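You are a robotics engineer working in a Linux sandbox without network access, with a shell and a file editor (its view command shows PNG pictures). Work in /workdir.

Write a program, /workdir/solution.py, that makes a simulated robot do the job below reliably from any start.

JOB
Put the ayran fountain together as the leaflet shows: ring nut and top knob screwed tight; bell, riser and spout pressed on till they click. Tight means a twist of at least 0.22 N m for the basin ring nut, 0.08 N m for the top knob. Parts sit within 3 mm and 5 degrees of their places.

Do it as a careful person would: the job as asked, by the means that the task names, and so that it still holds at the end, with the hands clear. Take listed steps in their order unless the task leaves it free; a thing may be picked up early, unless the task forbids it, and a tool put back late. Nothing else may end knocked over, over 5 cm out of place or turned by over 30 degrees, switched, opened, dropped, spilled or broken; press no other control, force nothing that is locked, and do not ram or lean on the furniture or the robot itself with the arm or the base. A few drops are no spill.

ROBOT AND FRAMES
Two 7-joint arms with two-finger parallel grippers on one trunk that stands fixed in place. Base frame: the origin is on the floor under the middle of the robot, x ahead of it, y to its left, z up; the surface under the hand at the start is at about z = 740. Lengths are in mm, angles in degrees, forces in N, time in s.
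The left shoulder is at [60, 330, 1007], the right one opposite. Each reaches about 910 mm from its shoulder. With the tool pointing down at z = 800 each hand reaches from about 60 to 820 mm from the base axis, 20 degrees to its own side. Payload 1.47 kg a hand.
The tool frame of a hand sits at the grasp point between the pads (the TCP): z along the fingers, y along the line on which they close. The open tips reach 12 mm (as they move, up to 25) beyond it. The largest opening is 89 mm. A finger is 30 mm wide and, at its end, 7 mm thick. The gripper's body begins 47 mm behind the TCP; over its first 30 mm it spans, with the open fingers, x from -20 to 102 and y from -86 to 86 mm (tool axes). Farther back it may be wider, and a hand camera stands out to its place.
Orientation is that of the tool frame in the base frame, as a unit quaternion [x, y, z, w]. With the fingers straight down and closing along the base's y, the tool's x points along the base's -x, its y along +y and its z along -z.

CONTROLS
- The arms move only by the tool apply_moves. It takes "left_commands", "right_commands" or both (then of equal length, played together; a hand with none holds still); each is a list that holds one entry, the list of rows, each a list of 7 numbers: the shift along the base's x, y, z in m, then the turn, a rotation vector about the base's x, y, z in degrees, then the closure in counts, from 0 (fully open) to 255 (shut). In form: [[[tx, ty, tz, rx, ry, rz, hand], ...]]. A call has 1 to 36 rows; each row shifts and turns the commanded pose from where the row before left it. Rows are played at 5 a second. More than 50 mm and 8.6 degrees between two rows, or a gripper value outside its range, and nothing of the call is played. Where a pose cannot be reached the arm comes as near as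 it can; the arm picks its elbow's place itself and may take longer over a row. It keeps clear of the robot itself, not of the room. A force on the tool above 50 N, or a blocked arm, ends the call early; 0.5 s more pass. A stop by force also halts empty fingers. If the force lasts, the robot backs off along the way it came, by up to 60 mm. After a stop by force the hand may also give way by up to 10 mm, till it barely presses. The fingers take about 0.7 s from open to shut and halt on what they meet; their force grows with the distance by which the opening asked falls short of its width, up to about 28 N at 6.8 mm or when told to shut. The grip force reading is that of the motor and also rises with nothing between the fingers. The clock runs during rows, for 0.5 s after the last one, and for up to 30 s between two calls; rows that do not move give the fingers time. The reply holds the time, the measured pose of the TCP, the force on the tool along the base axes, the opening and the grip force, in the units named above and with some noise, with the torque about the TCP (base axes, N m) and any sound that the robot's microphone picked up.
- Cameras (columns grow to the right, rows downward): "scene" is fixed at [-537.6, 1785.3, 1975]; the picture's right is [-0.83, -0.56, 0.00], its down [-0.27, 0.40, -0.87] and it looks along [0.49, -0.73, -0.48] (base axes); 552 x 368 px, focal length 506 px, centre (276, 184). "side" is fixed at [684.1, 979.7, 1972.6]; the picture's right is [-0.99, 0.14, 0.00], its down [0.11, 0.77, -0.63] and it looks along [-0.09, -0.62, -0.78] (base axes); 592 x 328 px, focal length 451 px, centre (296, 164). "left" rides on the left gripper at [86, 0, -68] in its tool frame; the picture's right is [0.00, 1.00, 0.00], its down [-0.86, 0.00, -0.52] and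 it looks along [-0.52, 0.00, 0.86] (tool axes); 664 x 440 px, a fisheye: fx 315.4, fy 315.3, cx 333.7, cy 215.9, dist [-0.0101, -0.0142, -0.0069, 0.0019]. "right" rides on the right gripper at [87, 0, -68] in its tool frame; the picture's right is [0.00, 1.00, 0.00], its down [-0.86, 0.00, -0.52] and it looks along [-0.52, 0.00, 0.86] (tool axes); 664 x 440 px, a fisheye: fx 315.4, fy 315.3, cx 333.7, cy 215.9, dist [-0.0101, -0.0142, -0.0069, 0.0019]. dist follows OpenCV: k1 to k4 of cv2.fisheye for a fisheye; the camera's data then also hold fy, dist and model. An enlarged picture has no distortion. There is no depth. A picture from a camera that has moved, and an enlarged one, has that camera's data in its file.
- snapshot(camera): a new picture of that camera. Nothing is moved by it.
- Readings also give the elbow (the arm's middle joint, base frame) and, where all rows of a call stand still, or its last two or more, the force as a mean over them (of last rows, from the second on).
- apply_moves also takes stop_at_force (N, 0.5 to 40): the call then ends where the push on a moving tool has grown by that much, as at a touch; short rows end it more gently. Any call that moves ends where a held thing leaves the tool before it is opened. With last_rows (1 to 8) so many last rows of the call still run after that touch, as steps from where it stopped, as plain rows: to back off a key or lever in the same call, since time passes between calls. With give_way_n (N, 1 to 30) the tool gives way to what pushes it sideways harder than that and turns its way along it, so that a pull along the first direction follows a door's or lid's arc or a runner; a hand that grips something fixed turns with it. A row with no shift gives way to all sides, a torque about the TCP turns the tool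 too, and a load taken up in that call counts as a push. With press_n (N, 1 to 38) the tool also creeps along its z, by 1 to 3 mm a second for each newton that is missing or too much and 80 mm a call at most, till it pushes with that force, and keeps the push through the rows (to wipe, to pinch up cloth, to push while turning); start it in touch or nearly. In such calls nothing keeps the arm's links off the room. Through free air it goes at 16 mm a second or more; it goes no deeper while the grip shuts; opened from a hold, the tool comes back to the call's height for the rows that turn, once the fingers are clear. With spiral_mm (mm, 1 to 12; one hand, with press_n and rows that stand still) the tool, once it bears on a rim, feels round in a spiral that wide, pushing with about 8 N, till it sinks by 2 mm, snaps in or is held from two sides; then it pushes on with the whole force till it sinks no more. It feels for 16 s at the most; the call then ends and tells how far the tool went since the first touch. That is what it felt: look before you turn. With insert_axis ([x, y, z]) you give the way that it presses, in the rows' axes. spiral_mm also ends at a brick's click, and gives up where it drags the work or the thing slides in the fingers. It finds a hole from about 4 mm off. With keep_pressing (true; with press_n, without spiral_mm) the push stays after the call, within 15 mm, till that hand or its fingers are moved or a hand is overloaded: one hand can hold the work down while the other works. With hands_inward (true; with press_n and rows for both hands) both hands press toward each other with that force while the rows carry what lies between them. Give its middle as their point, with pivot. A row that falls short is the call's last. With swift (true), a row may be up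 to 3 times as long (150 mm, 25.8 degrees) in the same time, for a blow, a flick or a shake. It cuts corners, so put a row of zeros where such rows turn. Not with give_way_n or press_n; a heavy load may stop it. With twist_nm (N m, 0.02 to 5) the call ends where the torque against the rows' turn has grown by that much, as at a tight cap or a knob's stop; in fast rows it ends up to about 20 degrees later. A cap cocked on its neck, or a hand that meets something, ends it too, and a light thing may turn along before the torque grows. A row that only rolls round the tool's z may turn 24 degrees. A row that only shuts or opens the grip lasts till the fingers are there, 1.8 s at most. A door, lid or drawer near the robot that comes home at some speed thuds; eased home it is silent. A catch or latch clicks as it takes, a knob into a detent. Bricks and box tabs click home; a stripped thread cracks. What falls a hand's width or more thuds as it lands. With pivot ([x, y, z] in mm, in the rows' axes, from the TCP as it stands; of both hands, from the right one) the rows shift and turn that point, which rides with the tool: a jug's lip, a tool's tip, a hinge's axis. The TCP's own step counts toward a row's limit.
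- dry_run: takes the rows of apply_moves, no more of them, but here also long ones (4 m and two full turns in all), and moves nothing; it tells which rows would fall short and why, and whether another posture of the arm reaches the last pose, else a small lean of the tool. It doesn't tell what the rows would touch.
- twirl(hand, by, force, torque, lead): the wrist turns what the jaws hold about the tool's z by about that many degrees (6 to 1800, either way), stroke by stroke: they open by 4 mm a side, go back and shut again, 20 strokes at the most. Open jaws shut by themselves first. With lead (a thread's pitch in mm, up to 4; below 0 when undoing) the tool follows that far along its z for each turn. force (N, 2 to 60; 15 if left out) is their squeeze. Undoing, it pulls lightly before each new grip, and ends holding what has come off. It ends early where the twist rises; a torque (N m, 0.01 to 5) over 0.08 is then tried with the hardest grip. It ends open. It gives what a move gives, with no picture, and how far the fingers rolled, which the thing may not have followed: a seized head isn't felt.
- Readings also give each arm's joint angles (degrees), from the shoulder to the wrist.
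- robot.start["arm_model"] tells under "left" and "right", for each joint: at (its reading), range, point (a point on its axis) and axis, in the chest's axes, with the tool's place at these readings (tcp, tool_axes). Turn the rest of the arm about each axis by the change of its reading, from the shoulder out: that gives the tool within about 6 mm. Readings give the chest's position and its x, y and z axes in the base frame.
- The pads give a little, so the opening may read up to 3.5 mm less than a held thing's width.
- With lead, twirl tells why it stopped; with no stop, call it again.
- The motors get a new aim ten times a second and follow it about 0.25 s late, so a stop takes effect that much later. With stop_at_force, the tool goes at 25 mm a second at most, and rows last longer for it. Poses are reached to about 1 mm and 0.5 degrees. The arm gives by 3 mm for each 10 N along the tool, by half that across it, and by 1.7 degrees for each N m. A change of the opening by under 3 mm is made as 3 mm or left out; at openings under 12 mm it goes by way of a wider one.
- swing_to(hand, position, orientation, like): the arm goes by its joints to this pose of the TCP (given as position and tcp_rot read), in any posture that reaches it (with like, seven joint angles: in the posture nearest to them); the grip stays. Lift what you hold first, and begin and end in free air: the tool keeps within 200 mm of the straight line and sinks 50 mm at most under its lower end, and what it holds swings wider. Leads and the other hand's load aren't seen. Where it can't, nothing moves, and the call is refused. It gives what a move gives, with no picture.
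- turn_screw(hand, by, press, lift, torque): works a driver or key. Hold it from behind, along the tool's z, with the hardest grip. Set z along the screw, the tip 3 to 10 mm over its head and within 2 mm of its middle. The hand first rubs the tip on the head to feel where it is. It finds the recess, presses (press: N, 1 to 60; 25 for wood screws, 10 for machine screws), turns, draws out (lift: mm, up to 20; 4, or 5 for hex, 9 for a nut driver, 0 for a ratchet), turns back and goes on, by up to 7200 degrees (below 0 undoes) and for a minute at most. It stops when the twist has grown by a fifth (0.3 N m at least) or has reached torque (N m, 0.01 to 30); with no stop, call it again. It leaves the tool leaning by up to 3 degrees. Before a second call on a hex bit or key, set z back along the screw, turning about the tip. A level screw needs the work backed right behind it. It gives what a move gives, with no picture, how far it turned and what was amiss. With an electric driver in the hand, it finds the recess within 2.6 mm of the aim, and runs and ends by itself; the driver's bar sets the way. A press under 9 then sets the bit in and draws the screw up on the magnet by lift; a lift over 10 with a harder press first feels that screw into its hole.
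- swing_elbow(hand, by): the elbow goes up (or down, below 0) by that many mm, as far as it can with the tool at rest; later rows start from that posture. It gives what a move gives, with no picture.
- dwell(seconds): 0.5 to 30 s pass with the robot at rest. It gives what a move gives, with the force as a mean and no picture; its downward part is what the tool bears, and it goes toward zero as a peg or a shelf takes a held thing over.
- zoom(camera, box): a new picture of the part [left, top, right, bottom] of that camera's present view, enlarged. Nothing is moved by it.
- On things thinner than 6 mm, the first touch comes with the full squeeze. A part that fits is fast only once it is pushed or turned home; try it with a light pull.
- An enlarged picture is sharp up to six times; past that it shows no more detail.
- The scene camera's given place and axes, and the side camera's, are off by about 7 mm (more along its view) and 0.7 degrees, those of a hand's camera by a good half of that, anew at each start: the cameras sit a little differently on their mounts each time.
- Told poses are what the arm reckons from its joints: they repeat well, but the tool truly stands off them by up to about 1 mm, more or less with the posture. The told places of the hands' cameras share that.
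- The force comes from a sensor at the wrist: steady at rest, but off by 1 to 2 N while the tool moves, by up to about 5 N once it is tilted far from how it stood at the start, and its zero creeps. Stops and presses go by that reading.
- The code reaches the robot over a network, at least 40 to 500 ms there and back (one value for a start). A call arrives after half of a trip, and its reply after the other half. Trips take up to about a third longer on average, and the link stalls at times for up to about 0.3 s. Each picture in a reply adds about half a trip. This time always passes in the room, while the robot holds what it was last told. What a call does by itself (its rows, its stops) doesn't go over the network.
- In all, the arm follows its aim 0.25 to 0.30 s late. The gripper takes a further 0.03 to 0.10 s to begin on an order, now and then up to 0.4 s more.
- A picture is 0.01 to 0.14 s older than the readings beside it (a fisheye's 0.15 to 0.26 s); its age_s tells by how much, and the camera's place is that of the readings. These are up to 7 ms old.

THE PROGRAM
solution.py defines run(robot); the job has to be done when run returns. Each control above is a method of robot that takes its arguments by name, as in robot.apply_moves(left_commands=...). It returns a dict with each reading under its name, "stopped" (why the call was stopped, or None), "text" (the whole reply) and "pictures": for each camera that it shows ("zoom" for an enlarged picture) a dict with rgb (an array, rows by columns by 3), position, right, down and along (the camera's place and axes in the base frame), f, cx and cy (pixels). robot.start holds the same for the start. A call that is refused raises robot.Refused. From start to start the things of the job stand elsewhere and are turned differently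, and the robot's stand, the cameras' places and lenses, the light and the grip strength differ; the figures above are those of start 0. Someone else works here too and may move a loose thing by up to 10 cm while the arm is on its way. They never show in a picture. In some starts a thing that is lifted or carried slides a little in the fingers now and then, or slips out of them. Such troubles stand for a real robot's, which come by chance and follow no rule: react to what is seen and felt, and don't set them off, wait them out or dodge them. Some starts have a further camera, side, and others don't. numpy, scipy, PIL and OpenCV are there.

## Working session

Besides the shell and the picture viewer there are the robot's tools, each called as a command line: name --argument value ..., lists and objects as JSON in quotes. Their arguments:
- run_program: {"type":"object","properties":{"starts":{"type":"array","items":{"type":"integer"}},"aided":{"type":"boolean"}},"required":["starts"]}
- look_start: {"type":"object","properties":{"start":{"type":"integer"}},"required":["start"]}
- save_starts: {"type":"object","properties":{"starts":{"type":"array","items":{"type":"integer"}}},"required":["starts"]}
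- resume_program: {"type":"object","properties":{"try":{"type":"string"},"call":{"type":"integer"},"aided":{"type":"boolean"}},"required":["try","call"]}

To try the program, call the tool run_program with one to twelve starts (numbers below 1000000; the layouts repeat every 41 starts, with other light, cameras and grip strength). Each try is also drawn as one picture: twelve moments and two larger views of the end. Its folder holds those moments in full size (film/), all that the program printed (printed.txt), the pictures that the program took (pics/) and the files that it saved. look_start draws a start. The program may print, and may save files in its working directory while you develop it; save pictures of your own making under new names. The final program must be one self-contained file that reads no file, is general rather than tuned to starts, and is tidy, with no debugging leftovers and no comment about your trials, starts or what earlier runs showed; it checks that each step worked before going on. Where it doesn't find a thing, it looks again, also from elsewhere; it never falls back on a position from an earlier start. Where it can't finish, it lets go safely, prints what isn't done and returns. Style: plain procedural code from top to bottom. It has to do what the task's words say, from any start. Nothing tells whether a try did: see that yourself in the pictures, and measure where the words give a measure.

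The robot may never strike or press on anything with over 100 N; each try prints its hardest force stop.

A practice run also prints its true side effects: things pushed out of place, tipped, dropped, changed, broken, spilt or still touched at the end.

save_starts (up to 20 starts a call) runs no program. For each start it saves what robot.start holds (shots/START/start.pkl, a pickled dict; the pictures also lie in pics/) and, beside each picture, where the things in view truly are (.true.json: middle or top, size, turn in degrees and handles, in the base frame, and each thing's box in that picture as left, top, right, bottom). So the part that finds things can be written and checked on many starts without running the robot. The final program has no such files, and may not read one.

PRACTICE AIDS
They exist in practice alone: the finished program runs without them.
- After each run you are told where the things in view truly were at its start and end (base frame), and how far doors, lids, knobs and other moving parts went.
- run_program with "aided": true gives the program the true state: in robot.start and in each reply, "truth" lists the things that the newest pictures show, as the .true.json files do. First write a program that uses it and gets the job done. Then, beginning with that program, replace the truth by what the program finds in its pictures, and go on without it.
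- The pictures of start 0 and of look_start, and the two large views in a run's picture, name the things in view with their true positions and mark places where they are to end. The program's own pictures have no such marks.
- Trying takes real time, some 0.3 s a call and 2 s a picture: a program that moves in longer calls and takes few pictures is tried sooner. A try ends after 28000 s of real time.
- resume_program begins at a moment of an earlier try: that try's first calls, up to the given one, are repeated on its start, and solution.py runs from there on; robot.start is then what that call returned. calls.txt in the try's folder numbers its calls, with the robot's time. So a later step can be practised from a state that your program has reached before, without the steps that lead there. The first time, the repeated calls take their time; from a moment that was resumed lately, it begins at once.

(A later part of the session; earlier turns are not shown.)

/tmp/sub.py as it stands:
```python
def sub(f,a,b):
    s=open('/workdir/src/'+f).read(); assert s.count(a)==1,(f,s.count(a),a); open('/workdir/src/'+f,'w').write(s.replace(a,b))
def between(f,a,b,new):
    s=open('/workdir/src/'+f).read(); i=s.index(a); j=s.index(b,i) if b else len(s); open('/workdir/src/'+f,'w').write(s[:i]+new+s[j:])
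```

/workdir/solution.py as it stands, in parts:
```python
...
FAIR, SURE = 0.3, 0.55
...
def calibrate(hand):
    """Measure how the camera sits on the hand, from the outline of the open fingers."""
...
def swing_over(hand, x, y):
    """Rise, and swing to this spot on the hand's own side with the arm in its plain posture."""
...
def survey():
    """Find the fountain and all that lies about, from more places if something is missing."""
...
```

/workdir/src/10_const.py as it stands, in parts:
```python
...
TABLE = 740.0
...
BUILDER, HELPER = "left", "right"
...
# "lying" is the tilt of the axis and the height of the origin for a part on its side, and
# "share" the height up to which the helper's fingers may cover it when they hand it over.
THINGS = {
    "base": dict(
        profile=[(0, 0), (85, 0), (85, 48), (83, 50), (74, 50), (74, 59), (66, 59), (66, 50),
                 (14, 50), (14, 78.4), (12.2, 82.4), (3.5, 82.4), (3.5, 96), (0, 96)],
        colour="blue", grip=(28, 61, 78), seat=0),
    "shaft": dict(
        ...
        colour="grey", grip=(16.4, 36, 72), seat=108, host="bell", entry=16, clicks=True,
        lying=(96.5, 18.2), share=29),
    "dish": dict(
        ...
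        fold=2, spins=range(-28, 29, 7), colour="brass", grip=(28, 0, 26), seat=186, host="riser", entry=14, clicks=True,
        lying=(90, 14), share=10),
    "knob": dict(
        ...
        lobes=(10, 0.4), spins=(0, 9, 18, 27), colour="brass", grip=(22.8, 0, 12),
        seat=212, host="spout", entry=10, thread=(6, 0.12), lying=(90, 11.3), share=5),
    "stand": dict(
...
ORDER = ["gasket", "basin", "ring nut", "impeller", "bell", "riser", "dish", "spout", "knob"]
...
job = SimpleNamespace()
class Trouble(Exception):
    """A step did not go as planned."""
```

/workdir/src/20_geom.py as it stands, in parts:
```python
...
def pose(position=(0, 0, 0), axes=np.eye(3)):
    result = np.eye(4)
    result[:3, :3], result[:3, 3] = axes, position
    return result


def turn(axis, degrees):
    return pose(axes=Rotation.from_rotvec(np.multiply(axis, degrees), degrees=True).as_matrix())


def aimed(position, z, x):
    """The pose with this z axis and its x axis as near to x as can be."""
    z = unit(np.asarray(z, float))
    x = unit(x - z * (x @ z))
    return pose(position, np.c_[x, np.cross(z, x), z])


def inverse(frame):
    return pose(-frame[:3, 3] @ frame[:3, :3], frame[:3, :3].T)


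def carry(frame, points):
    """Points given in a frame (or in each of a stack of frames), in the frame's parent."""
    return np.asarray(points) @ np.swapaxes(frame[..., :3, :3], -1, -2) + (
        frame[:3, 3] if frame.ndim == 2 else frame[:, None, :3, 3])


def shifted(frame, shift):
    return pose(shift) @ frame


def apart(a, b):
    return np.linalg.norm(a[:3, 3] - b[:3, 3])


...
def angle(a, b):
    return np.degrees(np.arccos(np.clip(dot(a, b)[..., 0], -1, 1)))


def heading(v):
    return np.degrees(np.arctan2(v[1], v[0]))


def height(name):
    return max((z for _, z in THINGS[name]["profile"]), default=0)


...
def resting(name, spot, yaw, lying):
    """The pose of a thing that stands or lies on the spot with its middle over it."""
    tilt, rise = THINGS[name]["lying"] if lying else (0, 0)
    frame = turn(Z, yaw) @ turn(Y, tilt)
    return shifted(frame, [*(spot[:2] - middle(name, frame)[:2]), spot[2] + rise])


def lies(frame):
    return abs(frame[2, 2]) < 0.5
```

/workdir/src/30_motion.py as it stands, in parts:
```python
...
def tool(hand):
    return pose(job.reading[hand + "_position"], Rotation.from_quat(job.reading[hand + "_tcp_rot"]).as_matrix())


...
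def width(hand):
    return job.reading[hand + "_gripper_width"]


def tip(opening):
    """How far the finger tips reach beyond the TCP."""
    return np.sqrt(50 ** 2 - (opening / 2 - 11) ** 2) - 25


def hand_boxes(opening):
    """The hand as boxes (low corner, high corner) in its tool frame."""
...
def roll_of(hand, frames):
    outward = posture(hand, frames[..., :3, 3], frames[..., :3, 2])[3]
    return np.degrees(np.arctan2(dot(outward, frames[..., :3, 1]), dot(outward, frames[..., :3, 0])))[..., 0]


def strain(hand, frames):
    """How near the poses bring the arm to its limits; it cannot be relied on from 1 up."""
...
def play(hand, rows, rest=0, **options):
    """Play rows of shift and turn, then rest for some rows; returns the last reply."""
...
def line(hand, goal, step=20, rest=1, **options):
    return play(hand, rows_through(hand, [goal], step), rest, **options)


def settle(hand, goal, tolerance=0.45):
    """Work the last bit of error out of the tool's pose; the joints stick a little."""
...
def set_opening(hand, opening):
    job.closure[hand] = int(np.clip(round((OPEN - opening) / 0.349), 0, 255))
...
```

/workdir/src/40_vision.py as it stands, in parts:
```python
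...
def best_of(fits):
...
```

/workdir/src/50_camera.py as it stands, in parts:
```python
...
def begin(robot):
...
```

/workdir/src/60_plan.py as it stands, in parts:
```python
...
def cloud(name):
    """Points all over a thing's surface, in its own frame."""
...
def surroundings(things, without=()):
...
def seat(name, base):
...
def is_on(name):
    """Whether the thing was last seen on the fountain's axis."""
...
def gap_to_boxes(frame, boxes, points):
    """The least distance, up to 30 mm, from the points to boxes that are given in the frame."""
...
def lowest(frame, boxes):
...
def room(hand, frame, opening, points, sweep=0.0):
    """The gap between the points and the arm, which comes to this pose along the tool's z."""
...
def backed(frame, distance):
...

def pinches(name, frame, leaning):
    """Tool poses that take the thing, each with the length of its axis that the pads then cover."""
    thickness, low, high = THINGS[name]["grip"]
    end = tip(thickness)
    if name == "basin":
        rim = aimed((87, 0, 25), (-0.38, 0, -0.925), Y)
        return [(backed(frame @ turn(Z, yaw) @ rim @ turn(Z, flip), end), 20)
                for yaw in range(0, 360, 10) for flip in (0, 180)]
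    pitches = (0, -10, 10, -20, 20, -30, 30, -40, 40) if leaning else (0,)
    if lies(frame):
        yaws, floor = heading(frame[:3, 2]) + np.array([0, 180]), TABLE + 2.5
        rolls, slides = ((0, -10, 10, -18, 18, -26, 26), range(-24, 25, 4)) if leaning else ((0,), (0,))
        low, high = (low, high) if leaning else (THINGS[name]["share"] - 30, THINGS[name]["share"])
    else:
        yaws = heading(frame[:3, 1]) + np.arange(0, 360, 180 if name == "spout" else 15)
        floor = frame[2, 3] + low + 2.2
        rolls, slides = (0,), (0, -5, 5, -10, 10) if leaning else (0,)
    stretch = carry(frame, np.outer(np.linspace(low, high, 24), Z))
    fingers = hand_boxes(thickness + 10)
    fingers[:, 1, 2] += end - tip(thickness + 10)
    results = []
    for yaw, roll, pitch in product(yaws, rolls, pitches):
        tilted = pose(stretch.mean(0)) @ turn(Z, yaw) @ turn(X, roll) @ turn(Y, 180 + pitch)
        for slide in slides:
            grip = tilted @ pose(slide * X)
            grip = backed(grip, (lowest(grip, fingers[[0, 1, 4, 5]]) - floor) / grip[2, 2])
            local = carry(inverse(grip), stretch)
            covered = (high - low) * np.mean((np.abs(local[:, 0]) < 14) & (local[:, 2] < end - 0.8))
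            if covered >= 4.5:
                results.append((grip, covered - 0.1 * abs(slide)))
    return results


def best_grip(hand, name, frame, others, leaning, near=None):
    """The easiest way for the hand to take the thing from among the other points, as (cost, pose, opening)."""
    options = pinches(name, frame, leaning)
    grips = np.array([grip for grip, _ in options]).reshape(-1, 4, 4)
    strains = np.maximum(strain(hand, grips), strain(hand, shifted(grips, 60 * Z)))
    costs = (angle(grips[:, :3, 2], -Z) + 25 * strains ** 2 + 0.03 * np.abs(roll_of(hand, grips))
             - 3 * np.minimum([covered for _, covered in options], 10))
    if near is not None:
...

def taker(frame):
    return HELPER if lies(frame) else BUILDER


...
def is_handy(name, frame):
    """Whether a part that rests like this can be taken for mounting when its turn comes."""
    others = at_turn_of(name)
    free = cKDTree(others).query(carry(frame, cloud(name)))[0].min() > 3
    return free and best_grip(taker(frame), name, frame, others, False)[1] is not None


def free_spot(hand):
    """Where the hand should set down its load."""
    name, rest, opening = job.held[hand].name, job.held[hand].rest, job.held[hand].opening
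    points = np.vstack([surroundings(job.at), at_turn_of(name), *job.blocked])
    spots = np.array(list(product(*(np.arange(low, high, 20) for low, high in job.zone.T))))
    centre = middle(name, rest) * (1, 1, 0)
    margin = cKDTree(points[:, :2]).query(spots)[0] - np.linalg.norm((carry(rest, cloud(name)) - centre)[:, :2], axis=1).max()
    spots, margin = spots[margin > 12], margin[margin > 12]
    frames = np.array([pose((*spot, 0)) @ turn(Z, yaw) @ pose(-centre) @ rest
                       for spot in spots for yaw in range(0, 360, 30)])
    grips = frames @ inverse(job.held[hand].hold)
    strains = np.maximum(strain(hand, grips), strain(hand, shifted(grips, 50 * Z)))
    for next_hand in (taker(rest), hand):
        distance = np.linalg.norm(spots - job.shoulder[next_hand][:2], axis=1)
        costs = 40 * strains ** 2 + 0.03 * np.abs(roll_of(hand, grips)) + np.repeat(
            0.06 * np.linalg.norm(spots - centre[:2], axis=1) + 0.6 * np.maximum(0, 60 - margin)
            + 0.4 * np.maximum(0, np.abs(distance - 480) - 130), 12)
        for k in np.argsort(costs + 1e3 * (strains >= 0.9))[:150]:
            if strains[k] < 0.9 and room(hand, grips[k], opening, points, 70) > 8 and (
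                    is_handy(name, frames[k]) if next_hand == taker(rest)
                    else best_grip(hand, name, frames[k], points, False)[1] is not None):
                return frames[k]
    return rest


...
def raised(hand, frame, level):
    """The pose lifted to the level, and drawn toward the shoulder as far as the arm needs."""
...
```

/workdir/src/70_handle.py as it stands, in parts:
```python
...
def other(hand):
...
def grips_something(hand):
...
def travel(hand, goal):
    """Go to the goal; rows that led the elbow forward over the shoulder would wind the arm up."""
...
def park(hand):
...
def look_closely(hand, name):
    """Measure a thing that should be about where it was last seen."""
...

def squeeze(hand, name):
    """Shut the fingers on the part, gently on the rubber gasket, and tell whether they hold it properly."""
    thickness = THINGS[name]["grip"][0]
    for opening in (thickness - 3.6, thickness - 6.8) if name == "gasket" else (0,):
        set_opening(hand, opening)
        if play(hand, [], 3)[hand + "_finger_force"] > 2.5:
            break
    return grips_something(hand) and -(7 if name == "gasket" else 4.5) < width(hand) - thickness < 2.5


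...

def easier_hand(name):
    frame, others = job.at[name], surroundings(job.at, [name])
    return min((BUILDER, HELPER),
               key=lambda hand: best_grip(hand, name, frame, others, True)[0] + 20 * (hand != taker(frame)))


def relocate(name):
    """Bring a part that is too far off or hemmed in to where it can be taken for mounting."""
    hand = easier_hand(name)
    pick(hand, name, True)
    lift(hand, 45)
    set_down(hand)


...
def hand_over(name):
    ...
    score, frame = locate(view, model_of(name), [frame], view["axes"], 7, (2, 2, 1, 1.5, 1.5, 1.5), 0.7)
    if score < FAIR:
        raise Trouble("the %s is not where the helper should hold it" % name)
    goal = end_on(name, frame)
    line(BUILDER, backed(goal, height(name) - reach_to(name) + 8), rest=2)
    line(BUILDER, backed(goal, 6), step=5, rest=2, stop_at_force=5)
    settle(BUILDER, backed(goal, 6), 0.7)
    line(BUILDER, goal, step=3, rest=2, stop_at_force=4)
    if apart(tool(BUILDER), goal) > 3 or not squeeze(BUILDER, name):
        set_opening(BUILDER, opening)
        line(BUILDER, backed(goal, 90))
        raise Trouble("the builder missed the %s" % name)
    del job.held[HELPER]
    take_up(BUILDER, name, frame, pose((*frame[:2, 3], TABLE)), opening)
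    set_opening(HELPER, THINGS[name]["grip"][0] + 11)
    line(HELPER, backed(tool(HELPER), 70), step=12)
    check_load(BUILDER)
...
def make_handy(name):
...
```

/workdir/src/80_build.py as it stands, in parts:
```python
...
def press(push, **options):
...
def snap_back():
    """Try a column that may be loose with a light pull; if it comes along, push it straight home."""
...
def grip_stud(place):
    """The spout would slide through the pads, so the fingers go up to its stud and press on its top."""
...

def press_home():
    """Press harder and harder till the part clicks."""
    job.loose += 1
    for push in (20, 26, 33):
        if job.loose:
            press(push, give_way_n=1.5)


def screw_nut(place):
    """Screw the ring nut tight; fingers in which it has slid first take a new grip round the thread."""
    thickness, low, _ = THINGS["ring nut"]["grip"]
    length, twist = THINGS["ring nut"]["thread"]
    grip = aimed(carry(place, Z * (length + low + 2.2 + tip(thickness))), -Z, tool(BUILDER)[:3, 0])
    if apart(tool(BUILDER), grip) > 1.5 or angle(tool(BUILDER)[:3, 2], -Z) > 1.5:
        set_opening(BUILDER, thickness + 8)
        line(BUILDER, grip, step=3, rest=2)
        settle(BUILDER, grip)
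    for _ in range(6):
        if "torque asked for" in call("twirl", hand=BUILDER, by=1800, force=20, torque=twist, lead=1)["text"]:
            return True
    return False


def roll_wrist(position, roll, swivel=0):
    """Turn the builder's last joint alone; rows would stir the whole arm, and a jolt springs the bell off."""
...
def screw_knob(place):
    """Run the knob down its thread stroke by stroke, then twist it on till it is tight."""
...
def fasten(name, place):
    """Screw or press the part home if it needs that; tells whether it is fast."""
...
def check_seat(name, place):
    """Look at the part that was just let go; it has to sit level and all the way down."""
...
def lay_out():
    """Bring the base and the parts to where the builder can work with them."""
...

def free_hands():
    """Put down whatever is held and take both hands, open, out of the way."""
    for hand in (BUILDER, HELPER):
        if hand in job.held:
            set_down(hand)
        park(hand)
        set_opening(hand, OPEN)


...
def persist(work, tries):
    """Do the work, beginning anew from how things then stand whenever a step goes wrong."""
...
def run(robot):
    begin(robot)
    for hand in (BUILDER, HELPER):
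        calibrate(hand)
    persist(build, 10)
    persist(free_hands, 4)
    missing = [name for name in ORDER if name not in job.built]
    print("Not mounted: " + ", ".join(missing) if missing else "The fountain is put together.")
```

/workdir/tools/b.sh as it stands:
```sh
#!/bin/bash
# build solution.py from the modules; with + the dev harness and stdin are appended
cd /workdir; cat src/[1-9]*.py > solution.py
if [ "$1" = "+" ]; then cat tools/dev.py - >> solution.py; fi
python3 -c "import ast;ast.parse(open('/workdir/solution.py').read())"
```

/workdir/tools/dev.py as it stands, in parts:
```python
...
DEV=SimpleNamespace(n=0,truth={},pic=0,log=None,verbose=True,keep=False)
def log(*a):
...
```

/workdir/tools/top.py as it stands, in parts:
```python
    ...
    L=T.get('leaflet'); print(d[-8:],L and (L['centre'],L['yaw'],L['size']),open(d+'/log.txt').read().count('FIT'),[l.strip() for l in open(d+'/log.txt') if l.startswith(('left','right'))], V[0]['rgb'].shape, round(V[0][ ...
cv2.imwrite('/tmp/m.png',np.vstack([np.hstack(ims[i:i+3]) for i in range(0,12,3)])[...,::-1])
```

```bash
cd /workdir; cat > tools/simplan.py <<'E'
import sys,pickle,json,time,glob
sys.path.insert(0,'/workdir')
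import numpy as np
src=''.join(open(f).read() for f in sorted(glob.glob('/workdir/src/[1-9]*.py')))
NAMES={"base":"fountain base","gasket":"basin gasket","basin":"copper basin","ring nut":"basin ring nut","impeller":"pump impeller","bell":"pump bell","riser":"riser tube","dish":"foam dish","spout":"twin spout","knob":"top knob","stand":"tube stand","leaflet":"leaflet"}
exec(src)
class R:
    start=pickle.load(open('/workdir/shots/0/start.pkl','rb'))
    class Refused(Exception): pass
def truth(s):
    T={}
    for f in glob.glob(f'/workdir/shots/{s}/pics/*.true.json')+glob.glob(f'/workdir/shots/{s+41}/pics/*.true.json'):
        t=json.load(open(f)); t=t.get('things',t) if isinstance(t,dict) else t
        for x in t: T.setdefault(x['name'],x)
    return T
def load(s):
    begin(R); T=truth(s)
    for n,tn in NAMES.items():
        if tn not in T: continue
        t=T[tn]; c=np.array(t['centre'],float)
        if n=='leaflet':
            F=pose([*c[:2],TABLE])@turn(Z,t['yaw']+90); job.at[n]=F@pose(-94*X); continue
        yaw={'spout':t['yaw']-90,'riser':t['yaw']-90}.get(n,t['yaw'])
        job.at[n]=resting(n,np.r_[c[:2],TABLE],yaw,t['tilt']>45)
    places = np.array([frame[:2, 3] for frame in job.at.values()])
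    job.zone = np.array([places.min(0) - 40, places.max(0) + 40])
EV=[]
def pick(hand,name,leaning):
    c,wanted,opening=best_grip(hand,name,job.at[name],surroundings(job.at,[name]),leaning)
    if wanted is None: raise Trouble("no room to take the %s"%name)
    frame=job.at.pop(name); hold=inverse(wanted)@frame
    job.held[hand]=SimpleNamespace(name=name,hold=hold,rest=frame,opening=opening,cost=c)
def lift(*a): pass
def set_down(hand):
    load=job.held[hand]; spot=free_spot(hand); job.held.pop(hand); job.at[load.name]=spot
    EV.append('%s:%s%s'%(hand[0],load.name,'' if apart(spot,load.rest)>1 else '(SAME)'))
def slide_base():
    hand=easier_hand('base'); pick(hand,'base',True); old=job.held.pop(hand).rest; job.at['base']=job.site
    track=[carry(f,cloud('base')) for f in np.linspace(old,job.site,8)]
    hit=[n for n in job.at if n!='base' and not is_on(n) and cKDTree(np.vstack(track)).query(carry(job.at[n],cloud(n)))[0].min()<3]
    EV.append('slide%s%d%s'%(hand[0],apart(old,job.site),'HIT%s'%hit if hit else ''))
def mount(name):
    if name not in job.at: job.built.append(name); return
    make_handy(name)
    pick(taker(job.at[name]),name,False); job.held.clear(); job.at[name]=seat(name,job.at['base']); job.built.append(name)
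def disturb(rng):
    for _ in range(100):
        n=rng.choice([n for n in job.at if n in ORDER]); a=rng.uniform(0,6.28); f=shifted(job.at[n],rng.uniform(40,100)*np.array([np.cos(a),np.sin(a),0]))
        if cKDTree(surroundings(job.at,[n])[:,:2]).query(carry(f,cloud(n))[:,:2])[0].min()>15 and min(np.linalg.norm(f[:2,3]-job.shoulder[h][:2]) for h in job.shoulder)<790 and f[0,3]>300:
            job.at[n]=f; return n
if __name__=='__main__':
    seed=int(sys.argv[1])
    for s in map(int,sys.argv[2:]):
        load(s); EV.clear(); t=time.process_time(); rng=np.random.default_rng(seed*100+s)
        for _ in range(3*(seed>0)): disturb(rng)
        try:
            lay_out(); EV.append('|')
            for n in ORDER: mount(n)
            res=''
        except Trouble as e: res='FAIL %s'%e
        print(s,res,' '.join(EV),'site %d,%d'%tuple(job.site[:2,3]),'%.0fs'%(time.process_time()-t),flush=True)
E
(OMP_NUM_THREADS=1 python3 tools/simplan.py 0 $(seq 0 20) > /tmp/p0.txt 2>&1 &  OMP_NUM_THREADS=1 python3 tools/simplan.py 0 $(seq 21 40) > /tmp/p1.txt 2>&1; wait); cat /tmp/p0.txt /tmp/p1.txt | cut -c1-150
```

```text
0  r:impeller l:bell r:riser r:dish r:spout slidel45 | site 642,117 3s
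1  r:dish r:knob | site 641,148 1s
2  r:dish r:knob slidel80 | site 621,75 2s
3  l:ring nut | site 607,49 1s
4  r:dish r:knob | site 642,42 1s
5  l:ring nut l:bell r:riser r:dish r:knob | site 470,-50 3s
6  l:ring nut l:impeller l:bell r:dish r:knob slidel105 | site 642,136 3s
7  l:ring nut r:bell r:dish r:knob slidel45 | site 635,99 3s
8  l:ring nut l:bell r:dish | site 364,-18 2s
9  r:bell r:dish r:knob slidel33 | site 605,39 2s
10  r:dish slidel45 | site 633,101 1s
11  l:ring nut r:dish | site 484,69 2s
12  r:bell r:dish r:spout | site 659,79 2s
13  r:dish r:spout slidel54 | site 575,-5 3s
14  r:dish | site 669,170 1s
15  r:knob | site 612,90 1s
16  r:riser r:dish r:spout slidel91 | site 633,98 2s
17  l:impeller r:dish r:knob | site 586,87 2s
18  l:impeller r:dish | site 665,136 2s
19  r:dish | site 638,158 1s
20  r:dish r:knob slidel47 | site 667,209 2s
21  r:dish slidel47 | site 640,117 1s
22  l:ring nut l:riser r:dish | site 581,85 2s
23  l:gasket r:dish slidel76 | site 625,76 2s
24  l:impeller r:dish | site 410,234 1s
25  l:gasket r:dish r:knob | site 551,152 2s
26  r:bell r:riser r:dish | site 464,20 2s
27  r:riser r:dish | site 530,32 1s
28  l:bell r:riser r:dish r:knob slidel120 | site 556,-38 2s
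29 FAIL no room to take the riser l:impeller site 628,87 1s
30  r:gasket l:ring nut l:impeller r:bell r:dish slider189 | site 534,-68 3s
31  l:impeller r:bell r:dish slidel117 | site 606,65 3s
32  l:gasket r:dish | site 622,24 2s
33 FAIL no room to take the impeller  site 619,64 0s
34  l:ring nut r:dish | site 557,91 2s
35  r:gasket l:ring nut r:riser r:dish slidel127 | site 617,63 2s
36  l:riser r:dish | site 433,234 1s
37 FAIL no room to take the gasket  site 548,105 0s
38  l:ring nut r:dish slidel84 | site 637,109 3s
39  l:bell r:dish | site 602,46 2s
40  r:riser r:dish slidel187 | site 647,166 2s
```

```bash
cd /workdir; cat > /tmp/tv.py <<'E'
import sys; sys.argv=sys.argv[:1]+sys.argv[1:]
exec(open('/workdir/tools/simplan.py').read().split("if __name__")[0])
def draw(tag):
    im=np.full((420,560,3),255,np.uint8); k=0.48
    px=lambda p:(int(280-p[1]*k),int(520-p[0]*k))
    for h in job.shoulder:
        for r in (650,750): cv2.circle(im,px(job.shoulder[h]),int(r*k),(180,220,180))
    for n,f in job.at.items():
        for p in carry(f,cloud(n))[::2]: cv2.circle(im,px(p),1,(200,120,0) if n!='leaflet' else (200,200,200),-1)
    for n,f in job.at.items(): cv2.putText(im,n,px(f[:3,3]),0,.45,(0,0,255))
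    cv2.putText(im,tag,(5,15),0,.5,(0,0,0)); return im
if __name__=='__main__':
    ims=[]
    for a in sys.argv[1:]:
        seed,s=map(int,a.split(':')); load(s); rng=np.random.default_rng(seed*100+s)
        for _ in range(3*(seed>0)): disturb(rng)
        ims.append(draw(a))
        for n in ORDER:
            if n in job.at and not is_handy(n,job.at[n]):
                ok=lambda w:[h[0] for h in job.shoulder if best_grip(h,n,job.at[n],surroundings(job.at,[n]+w),True)[1] is not None]
                if not ok([]): print(a,n,[round(np.linalg.norm(job.at[n][:2,3]-job.shoulder[h][:2])) for h in job.shoulder],{m:ok([m]) for m in job.at if m!=n and ok([m])},'alone',ok(list(job.at)))
    cv2.imwrite('/tmp/m.png',np.hstack(ims))
E
python3 /tmp/tv.py 0:29 0:33 0:37
```

```text
Traceback (most recent call last):
  File "/tmp/tv.py", line 19, in <module>
    if n in job.at and not is_handy(n,job.at[n]):
                           ~~~~~~~~^^^^^^^^^^^^^
  File "<string>", line 766, in is_handy
  File "<string>", line 759, in at_turn_of
AttributeError: 'types.SimpleNamespace' object has no attribute 'site'
```

View /tmp/m.png

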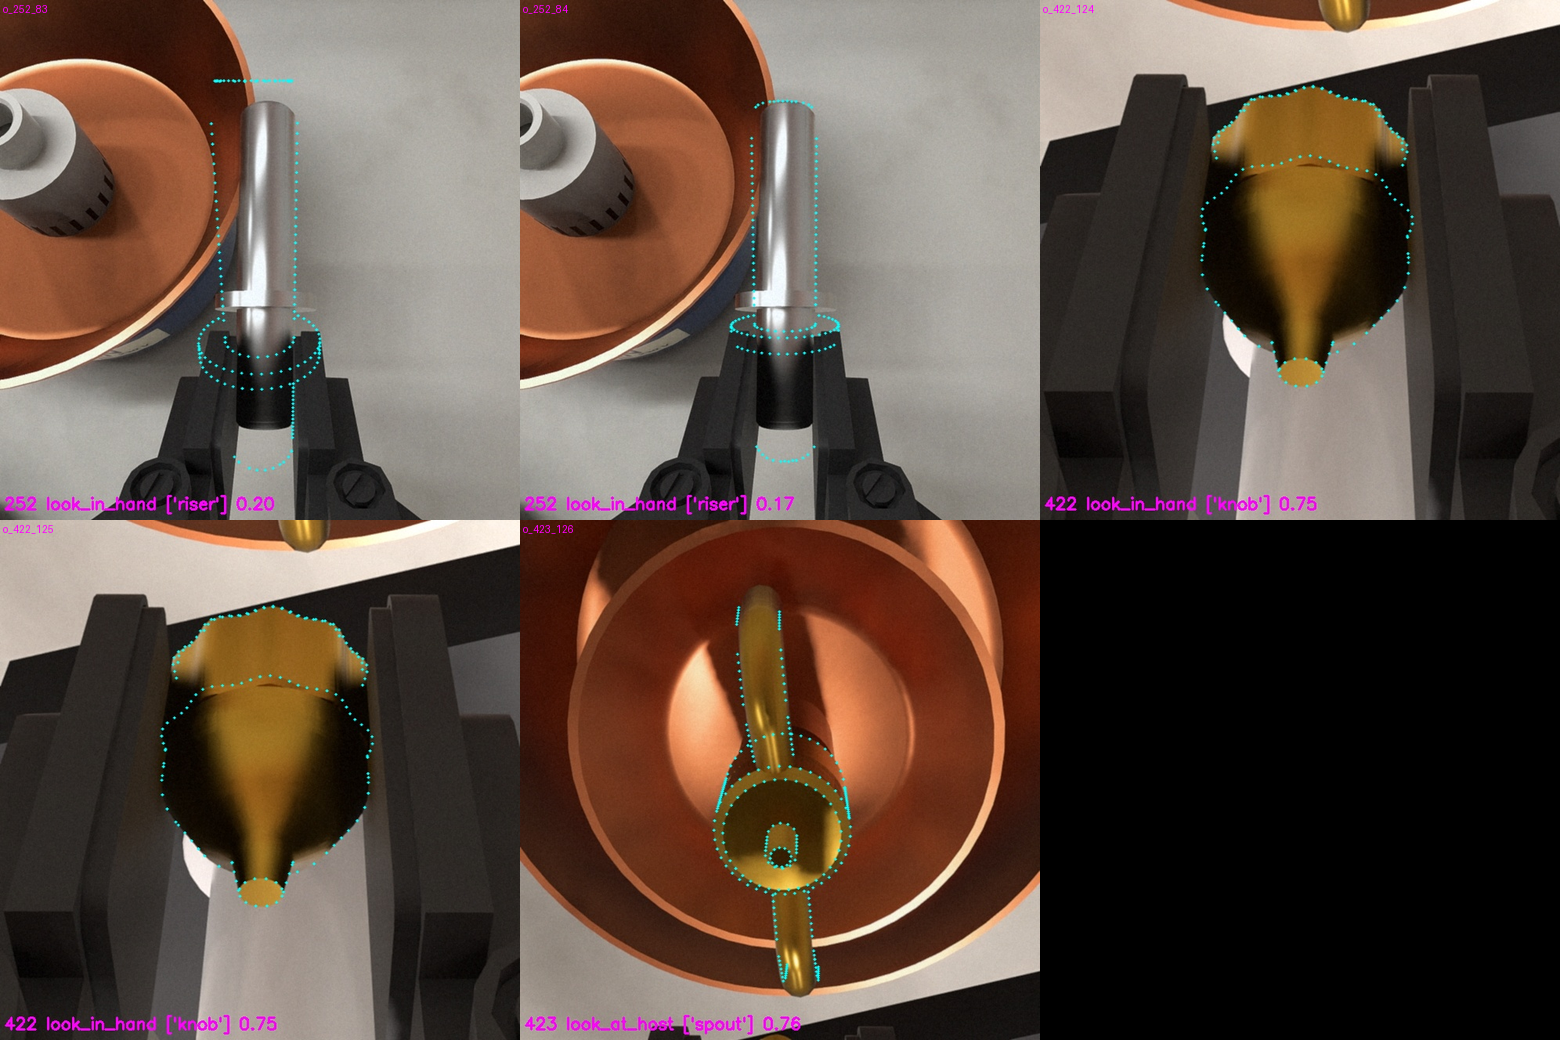

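```bash
cd /workdir; sed -i 's/        ims.append(draw(a))/        ims.append(draw(a)); job.site=choose_site()/' /tmp/tv.py; python3 /tmp/tv.py 0:29 0:33 0:37
```

```text
0:29 riser [961, 817] {} alone []
0:33 impeller [754, 831] {} alone []
0:37 gasket [825, 848] {} alone []
```

View /tmp/m.png

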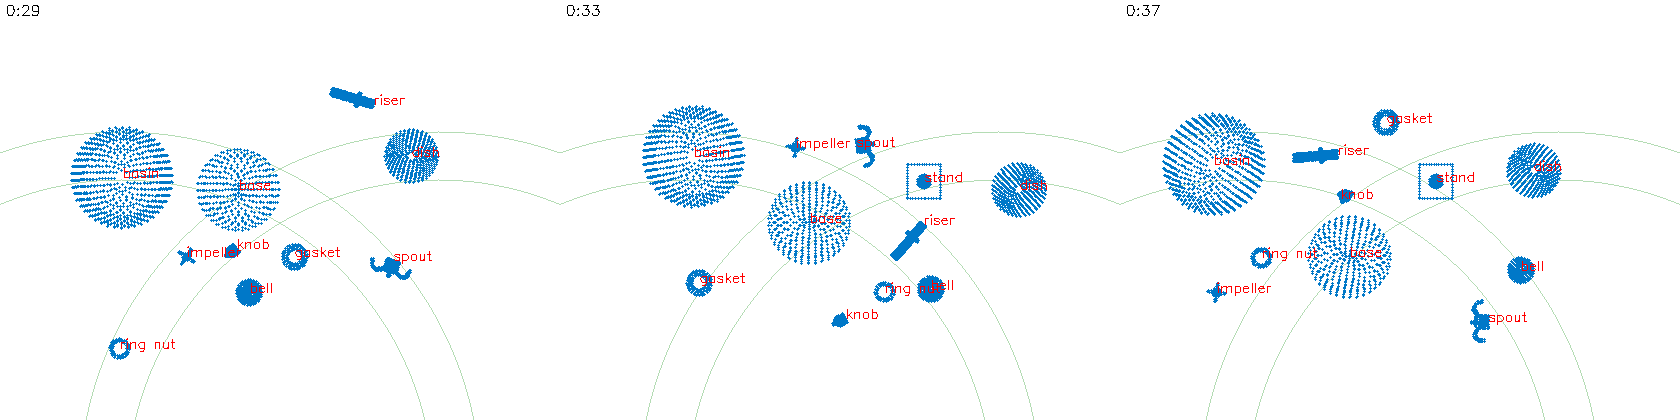

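```bash
cd /workdir; for d in runs/037_start* runs/024_start*; do echo $d $(grep -h "^CMP riser" $d/log.txt | head -1 | sed 's/.*lies//') $(grep -h "^CMP knob" $d/log.txt | head -1| sed 's/.*lies//') $(grep -h "^CMP spout" $d/log.txt | head -1| sed 's/.*lies//'); done; python3 - <<'E'
import json
from PIL import Image
ims=[]
for c in ('right','scene'):
    t=json.load(open(f'/workdir/shots/29/pics/000_{c}.true.json')); t=t.get('things',t) if isinstance(t,dict) else t
    for x in t:
        if x['name']=='riser tube': print(c,x)
E
```

```text
runs/037_start42 yaw 113 true 174.0 yaw -31 true -32.0 yaw 153 true -117.0
runs/037_start46 yaw -25 true -86.0 yaw 171 true 172.0 yaw -172 true -81.0
runs/037_start49 yaw 3 true -62.0 yaw 63 true 61.0 yaw 58 true 148.0
runs/037_start65 yaw 43 true -24.0 yaw -93 true -93.0 yaw 128 true -142.0
runs/037_start71 yaw -43 true -125.0 yaw 114 true 112.0 yaw 57 true 146.0
runs/037_start74 yaw -70 true -131.0 yaw 116 true 117.0 yaw -82 true 8.0
runs/024_start0 CMP riser [574. -99. 758.] yaw -98.1 None CMP knob [ 541. -398. 751.] yaw 99.3 None CMP spout [ 813. -231. 754.] yaw 50.7 None
runs/024_start17 CMP riser [ 586. -127. 758.] yaw 56.5 None CMP knob [440. 131. 751.] yaw 36.0 None CMP spout [ 464. -110. 754.] yaw 31.9 None
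right {'name': 'riser tube', 'centre': [879.0, -151.0, 753.0], 'size': [29.0, 29.0, 92.0], 'yaw': 163.0, 'tilt': 96, 'foot_top_z': [730.0, 776.0], 'box': [342, 322, 379, 347]}
scene {'name': 'riser tube', 'centre': [879.0, -151.0, 753.0], 'size': [29.0, 29.0, 92.0], 'yaw': 163.0, 'tilt': 96, 'foot_top_z': [730.0, 776.0], 'box': [237, 166, 255, 172]}
```

```bash
cd /workdir; cat > /tmp/e4.py <<'E'
exec(open('/tmp/sub.py').read())
between('60_plan.py','def pinches(','def taker(','''def pinches(name, frame, leaning):
    """Tool poses that take the thing across its axis, as (pose, thickness, length that the pads cover)."""
    thickness, low, high = THINGS[name]["grip"]
    end = tip(thickness)
    if name == "basin":
        rim = aimed((87, 0, 25), (-0.38, 0, -0.925), Y)
        return [(backed(frame @ turn(Z, yaw) @ rim @ turn(Z, flip), end), thickness, 20)
                for yaw in range(0, 360, 10) for flip in (0, 180)]
    pitches = range(-50, 51, 10) if leaning else (0,)
    if lies(frame):
        yaws, floor = heading(frame[:3, 2]) + np.array([0, 180]), TABLE + 2.5
        rolls, slides = ((0, -10, 10, -18, 18, -26, 26), range(-24, 25, 4)) if leaning else ((0,), (0,))
        low, high = (low, high) if leaning else (THINGS[name]["share"] - 30, THINGS[name]["share"])
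    else:
        yaws = heading(frame[:3, 1]) + np.arange(0, 360, 180 if name == "spout" else 15)
        floor = frame[2, 3] + low + (1.6 if leaning else 2.2)
        rolls, slides = (0,), (0, -5, 5, -9, 9, -11.5, 11.5) if leaning else (0,)
    stretch = carry(frame, np.outer(np.linspace(low, high, 24), Z))
    fingers = hand_boxes(thickness + 10)
    fingers[:, 1, 2] += end - tip(thickness + 10)
    results = []
    for yaw, roll, pitch in product(yaws, rolls, pitches):
        tilted = pose(stretch.mean(0)) @ turn(Z, yaw) @ turn(X, roll) @ turn(Y, 180 + pitch)
        for slide in slides:
            grip = tilted @ pose(slide * X)
            grip = backed(grip, (lowest(grip, fingers[[0, 1, 4, 5]]) - floor) / grip[2, 2])
            local = carry(inverse(grip), stretch)
            covered = (high - low) * np.mean((np.abs(local[:, 0]) < 14) & (local[:, 2] < end - 0.8))
            if covered >= 3.5:
                results.append((grip, thickness, covered - 0.1 * abs(slide)))
    return results


def end_pinches(name, frame):
    """Tool poses that take a lying part along its axis, which lets the hand lean far over."""
    low, high, clear = THINGS[name]["ends"]
    return [(backed(frame @ turn(Z, lean) @ aimed((-clear, 0, (low + high) / 2), X, side * Y) @ pose(slide * X),
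                    tip(high - low)), high - low, 3)
            for lean in range(-50, 51, 10) for side in (-1, 1) for slide in (0, -8, 8)]


def best_grip(hand, name, frame, others, leaning, near=None):
    """The easiest way for the hand to take the thing from among the other points, or None."""
    options = pinches(name, frame, leaning) + (end_pinches(name, frame) if leaning and lies(frame) else [])
    grips = np.array([grip for grip, _, _ in options]).reshape(-1, 4, 4)
    strains = np.maximum(strain(hand, grips), strain(hand, shifted(grips, 60 * Z)))
    costs = (angle(grips[:, :3, 2], -Z) + 25 * strains ** 2 + 0.03 * np.abs(roll_of(hand, grips))
             - 3 * np.minimum([covered for _, _, covered in options], 10))
    if near:
        costs += 0.3 * angle(grips[:, :3, 0], near.pose[:3, 0])
    own = carry(frame, cloud(name))
    others = others[np.linalg.norm(others - frame[:3, 3], axis=1) < 600]
    best = None
    for k in np.argsort(costs):
        grip, thickness, _ = options[k]
        if best and costs[k] >= best.cost:
            break
        if strains[k] >= 1 or name != "basin" and gap_to_boxes(grip, hand_boxes(thickness + 4), own) < 0.8:
            continue
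        for spare, cost in ((20, 0), (14, 1), (9, 6)):
            boxes = hand_boxes(thickness + spare)
            gap = min(room(hand, grip, thickness + spare, others, 70),
                      room(hand, shifted(grip, 50 * Z), thickness, others))
            cost += costs[k] + 3 * max(0, 12 - gap)
            fits = gap >= 3 and lowest(grip, boxes) > TABLE + 1 and gap_to_boxes(grip, boxes, own) > 0.8
            if fits and (not best or cost < best.cost):
                best = SimpleNamespace(hand=hand, cost=cost, pose=grip, thickness=thickness, opening=thickness + spare)
    return best


''')
sub('60_plan.py','''    return free and best_grip(taker(frame), name, frame, others, False)[1] is not None''','''    return free and best_grip(taker(frame), name, frame, others, False)''')
sub('60_plan.py','''else best_grip(hand, name, frames[k], points, False)[1] is not None):''','''else best_grip(hand, name, frames[k], points, False)):''')
sub('10_const.py','''lying=(96.5, 18.2), share=29)''','''lying=(96.5, 18.2), share=29, ends=(32, 36, 10.2))''')
sub('10_const.py','''lying=(90, 14), share=10)''','''lying=(90, 14), share=10, ends=(0, 36, -4))''')
sub('10_const.py','''lying=(90, 11.3), share=5)''','''lying=(90, 11.3), share=5, ends=(0, 28, -3.5))''')
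sub('10_const.py','''they hand it over.
''','''they hand it over.
# "ends" are the heights of two faces by which a lying part can be taken as well, and how far
# short of its axis the finger tips then stay.
''')
between('70_handle.py','def squeeze(','def lift(','''def squeeze(hand, name, thickness):
    """Shut the fingers on the part, gently on the rubber gasket, and tell whether they hold it properly."""
    for opening in (thickness - 3.6, thickness - 6.8) if name == "gasket" else (0,):
        set_opening(hand, opening)
        if play(hand, [], 3)[hand + "_finger_force"] > 2.5:
            break
    return grips_something(hand) and -(7 if name == "gasket" else 4.5) < width(hand) - thickness < 2.5


def take_up(hand, name, frame, rest, opening):
    """Note that the hand holds the part, which can be set down as in the pose rest; the pads have centred it."""
    hold = inverse(tool(hand)) @ frame
    if name != "basin":
        hold = shifted(hold, -Y * carry(hold, Z * np.mean(THINGS[name].get("ends", (0, height(name)))[:2]))[1])
    job.held[hand] = SimpleNamespace(name=name, hold=hold, rest=rest, opening=opening)


def pick(hand, name, leaning):
    park(other(hand))
    planned = None
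    for _ in range(4):
        grip = best_grip(hand, name, job.at[name], surroundings(job.at, [name]), leaning, planned)
        if not grip:
            raise Trouble("no room to take the %s" % name)
        set_opening(hand, grip.opening)
        if planned and apart(grip.pose, planned.pose) < 6 > angle(grip.pose[:3, 0], planned.pose[:3, 0]):
            break
        planned = grip
        travel(hand, raised(hand, backed(grip.pose, 60), 0))
        look_closely(hand, name)
    depth = 45 if name == "basin" else 28
    line(hand, backed(grip.pose, depth), rest=2)
    settle(hand, backed(grip.pose, depth), 0.9)
    reply = line(hand, grip.pose, step=5, stop_at_force=6)
    reached = not reply["stopped"] or apart(tool(hand), grip.pose) < 2.5
    if not (reached and squeeze(hand, name, grip.thickness)):
        set_opening(hand, grip.opening)
        line(hand, backed(grip.pose, 60))
        raise Trouble("the fingers missed the %s" % name)
    frame = job.at.pop(name)
    take_up(hand, name, frame, shifted(frame, Z * (TABLE - carry(frame, cloud(name))[:, 2].min())), grip.opening)


''')
between('70_handle.py','def easier_hand(','def relocate(','''def easier_hand(name):
    frame, others = job.at[name], surroundings(job.at, [name])
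    grips = filter(None, [best_grip(hand, name, frame, others, True) for hand in (BUILDER, HELPER)])
    return best_of([(-grip.cost - 20 * (grip.hand != taker(frame)), grip.hand) for grip in grips])[1] or BUILDER


''')
sub('70_handle.py','''not squeeze(BUILDER, name):''','''not squeeze(BUILDER, name, THINGS[name]["grip"][0]):''')
E
python3 /tmp/e4.py
python3 - <<'E'
s=open('/workdir/tools/simplan.py').read()
a=s.index('def pick('); b=s.index('def lift(')
s=s[:a]+'''def pick(hand,name,leaning):
    g=best_grip(hand,name,job.at[name],surroundings(job.at,[name]),leaning)
    if not g: raise Trouble("no room to take the %s"%name)
    frame=job.at.pop(name); hold=inverse(g.pose)@frame
    job.held[hand]=SimpleNamespace(name=name,hold=hold,rest=frame,opening=g.opening,cost=g.cost,tag='%s%s'%('^%d'%angle(g.pose[:3,2],-Z) if angle(g.pose[:3,2],-Z)>25 else '','E' if g.thickness!=THINGS[name]['grip'][0] else ''))
'''+s[b:]
s=s.replace("(hand[0],load.name,","(hand[0],load.name+load.tag,").replace("'riser':t['yaw']-90","'riser':t['yaw']+(-62 if s%2 else 62)")
open('/workdir/tools/simplan.py','w').write(s)
E
cat > tools/sp.sh <<'E'
#!/bin/bash
cd /workdir; (OMP_NUM_THREADS=1 python3 tools/simplan.py $1 $(seq 0 20) > /tmp/p0.txt 2>&1 &  OMP_NUM_THREADS=1 python3 tools/simplan.py $1 $(seq 21 40) > /tmp/p1.txt 2>&1; wait); cat /tmp/p0.txt /tmp/p1.txt | grep -E "${2:-.}" | cut -c1-150
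E
chmod +x tools/sp.sh; tools/sp.sh 0 "FAIL|\^|E |HIT|SAME|Error"; for k in 1 2; do echo seed $k; tools/sp.sh $k "FAIL|HIT|SAME|Error"; done
```

```text
5  l:ring nut l:bell^29 r:riser r:dish r:knob | site 470,-50 3s
8  l:ring nut l:bell^29 r:dish | site 364,-18 2s
12  r:bell^29 r:dish r:spout | site 659,79 2s
20  r:dish r:knob^29 slidel47 | site 667,209 3s
27  r:riser^31 r:dish | site 530,32 2s
29  l:impeller r:riser^30E r:dish r:knob slidel60 | site 628,87 5s
37  l:gasket^29 r:bell l:riser r:dish l:knobE | site 548,105 4s
39  l:bell^29 r:riser r:dish | site 602,46 2s
seed 1
seed 2
```

```bash
cd /workdir; for d in runs/*; do grep -h "FIT calibrate" $d/log.txt 2>/dev/null | sed -E 's/.*\] ([0-9.]+) at.*/\1/' | tr '\n' ' ' | sed "s|^|$(basename $d): |"; done | tr -s ' ' | fold -w 200; echo; python3 - <<'E'
import numpy as np
from PIL import Image
for s in range(44):
    v=[np.array(Image.open(f'/workdir/shots/{s}/pics/000_{c}.png').convert('RGB')) for c in('left','right')]
    o=[(x.min(2)>250).mean() for x in v]; m=[np.median(x) for x in v]
    if max(o)>0.02 or min(m)<70: print(s,np.round(o,2),m)
E
```

```text
012_start17: 0.95 0.90 013_start17: 0.95 0.90 014_start17: 0.95 0.90 015_start17: 0.95 0.90 016_start17: 0.95 0.90 017_start17: 0.95 0.90 022_start1: 0.94 0.95 022_start12: 0.89 0.87 022_start20: 0.95
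 0.90 022_start27: 0.94 0.97 022_start29: 0.96 0.94 022_start30: 0.98 0.93 022_start33: 0.95 0.92 022_start35: 0.90 0.89 022_start36: 0.94 0.97 022_start37: 0.99 0.99 022_start40: 0.98 0.92 022_start5
: 0.94 0.98 023_start29: 0.96 0.94 023_start30: 0.98 0.93 023_start33: 0.95 0.92 023_start37: 0.99 0.99 024_start0: 0.93 0.86 024_start17: 0.95 0.90 037_start42: 0.97 0.93 037_start46: 0.91 0.98 037_s
tart49: 0.96 0.96 037_start65: 0.97 0.93 037_start71: 0.89 0.93 037_start74: 0.96 0.82 
8 [0.04 0.  ] [np.float64(215.0), np.float64(168.0)]
```

```bash
cd /workdir; cat > /tmp/e5.py <<'E'
exec(open('/tmp/sub.py').read())
sub('80_build.py','''    for hand in (BUILDER, HELPER):
        calibrate(hand)
    persist(build, 10)''','''    persist(build, 10)''')
sub('80_build.py','''    free_hands()
    survey()
''','''    free_hands()
    for hand in (BUILDER, HELPER):
        if hand not in job.calibrated:
            calibrate(hand)
    survey()
''') if 0 else None
sub('80_build.py','''    begin(robot)
''','''    begin(robot)
    for hand in (BUILDER, HELPER):
        if calibrate(hand) < SURE:
            swing_over(hand, 580, 330)
            calibrate(hand)
''')
E
python3 /tmp/e5.py
cat >> tools/dev.py <<'E'
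class TimeUp(BaseException): pass
_call2=call
def call(control,**a):
    if job.reading['time']>DEV.cap: raise TimeUp()
    return _call2(control,**a)
DEV.cap=2100
_run=run
def run(robot):
    try: _run(robot)
    except TimeUp: print('DEV TIME CAP',job.built)
_gk=grip_knob
def grip_knob(p,r):
    n=DEV.n; q=_gk(p,r); log('GRIP',r,'calls',DEV.n-n,'felt',(q-p).round(2)[:2],'tool',(tool(BUILDER)[:3,3]-p).round(2)[:2]); return q
E
sed -i 's/def grip_knob(p,r):\n    n=DEV/X/' tools/dev.py; tools/b.sh + </dev/null; sed -n '/^def screw_knob/,/^def check_seat/p' src/80_build.py; cat > tools/unused.py <<'E'
import ast,re,sys
s=open('/workdir/solution.py').read().split('# ---- dev harness')[0]; t=ast.parse(s)
for n in t.body:
    names=[n.name] if isinstance(n,(ast.FunctionDef,ast.ClassDef)) else [x.id for a in getattr(n,'targets',[]) for x in ast.walk(a) if isinstance(x,ast.Name)]
    for k in names:
        if len(re.findall(r'\b%s\b'%k,s))<2: print('unused',k)
import builtins
defined={n.name for n in t.body if isinstance(n,(ast.FunctionDef,ast.ClassDef))}|{x.id for n in t.body for a in getattr(n,'targets',[]) for x in ast.walk(a) if isinstance(x,ast.Name)}|{a.asname or a.name for n in t.body if isinstance(n,(ast.Import,ast.ImportFrom)) for a in n.names}|set(dir(builtins))
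for f in t.body:
    if isinstance(f,ast.FunctionDef):
        st={x.id for x in ast.walk(f) if isinstance(x,ast.Name) and isinstance(x.ctx,ast.Store)}|{x.arg for x in ast.walk(f) if isinstance(x,ast.arg)}|{x.name for x in ast.walk(f) if isinstance(x,(ast.FunctionDef,ast.ExceptHandler)) and x is not f}
        ld={x.id for x in ast.walk(f) if isinstance(x,ast.Name) and isinstance(x.ctx,ast.Load)}
        if ld-st-defined: print('undefined',f.name,ld-st-defined)
        if st-ld-{'_',None}: print('unused local',f.name,st-ld-{'_',None})
        sh=st&{n.name for n in t.body if isinstance(n,ast.FunctionDef)}
        if sh: print('shadows',f.name,sh)
print('long',[i+1 for i,l in enumerate(s.split('\n')) if len(l)>120],'lines',s.count('\n'))
E
python3 tools/unused.py
```

```text
def screw_knob(place):
    """Run the knob down its thread stroke by stroke, then twist it on till it is tight."""
    position = carry(place, Z * (6.5 + tip(THINGS["knob"]["grip"][0])))
    for roll in (150, 60):
        position = grip_knob(position, roll)
    for strokes in (8, 2, 2):
        for _ in range(strokes):
            grip_knob(position, 150)
            roll_wrist(position - 0.8 * Z, -150)
        grip_knob(position, 150)
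        if "torque grew" in play(BUILDER, [[0, 0, 0, 0, 0, -4]] * 6, twist_nm=THINGS["knob"]["thread"][1])["text"]:
            return True
    return False


def fasten(name, place):
    """Screw or press the part home if it needs that; tells whether it is fast."""
    if name == "ring nut":
        return screw_nut(place)
    if name == "spout":
        grip_stud(place)
    if "clicks" in THINGS[name]:
        press_home()
    elif name != "knob":
        return True
    tight = name != "knob" or screw_knob(place)
    for _ in range(2):
        if job.loose:
            snap_back()
    return tight and not job.loose


def check_seat(name, place):
shadows posture {'line'}
shadows hidden {'tool'}
shadows nearest_edges {'line'}
shadows picture_of {'size'}
long [81, 788] lines 1498
```

```bash
cd /workdir; cat > /tmp/e6.py <<'E'
exec(open('/tmp/sub.py').read())
sub('80_build.py','''            roll_wrist(position - 0.8 * Z, -150)
        grip_knob''','''            roll_wrist(position - 0.8 * Z, -150)
            if job.loose:
                snap_back()
        grip_knob''')
between('80_build.py','def fasten(','def check_seat(','''def fasten(name, place):
    """Screw or press the part home if it needs that; tells whether it is fast."""
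    if name == "ring nut":
        return screw_nut(place)
    if name == "knob":
        return screw_knob(place) and not job.loose
    if name == "spout":
        grip_stud(place)
    return "clicks" not in THINGS[name] or press_home()


''')
between('80_build.py','def press_home(','def screw_nut(','''def press_home():
    """Press harder and harder till the part clicks; tells whether the whole column is then fast."""
    job.loose += 1
    for push in (20, 26, 33):
        if job.loose:
            press(push, give_way_n=1.5)
    for _ in range(2):
        if job.loose:
            snap_back()
    return not job.loose


''')
E
python3 /tmp/e6.py; tools/b.sh + </dev/null; python3 tools/unused.py
```

```text
shadows posture {'line'}
shadows hidden {'tool'}
shadows nearest_edges {'line'}
shadows picture_of {'size'}
long [81, 788] lines 1498
```

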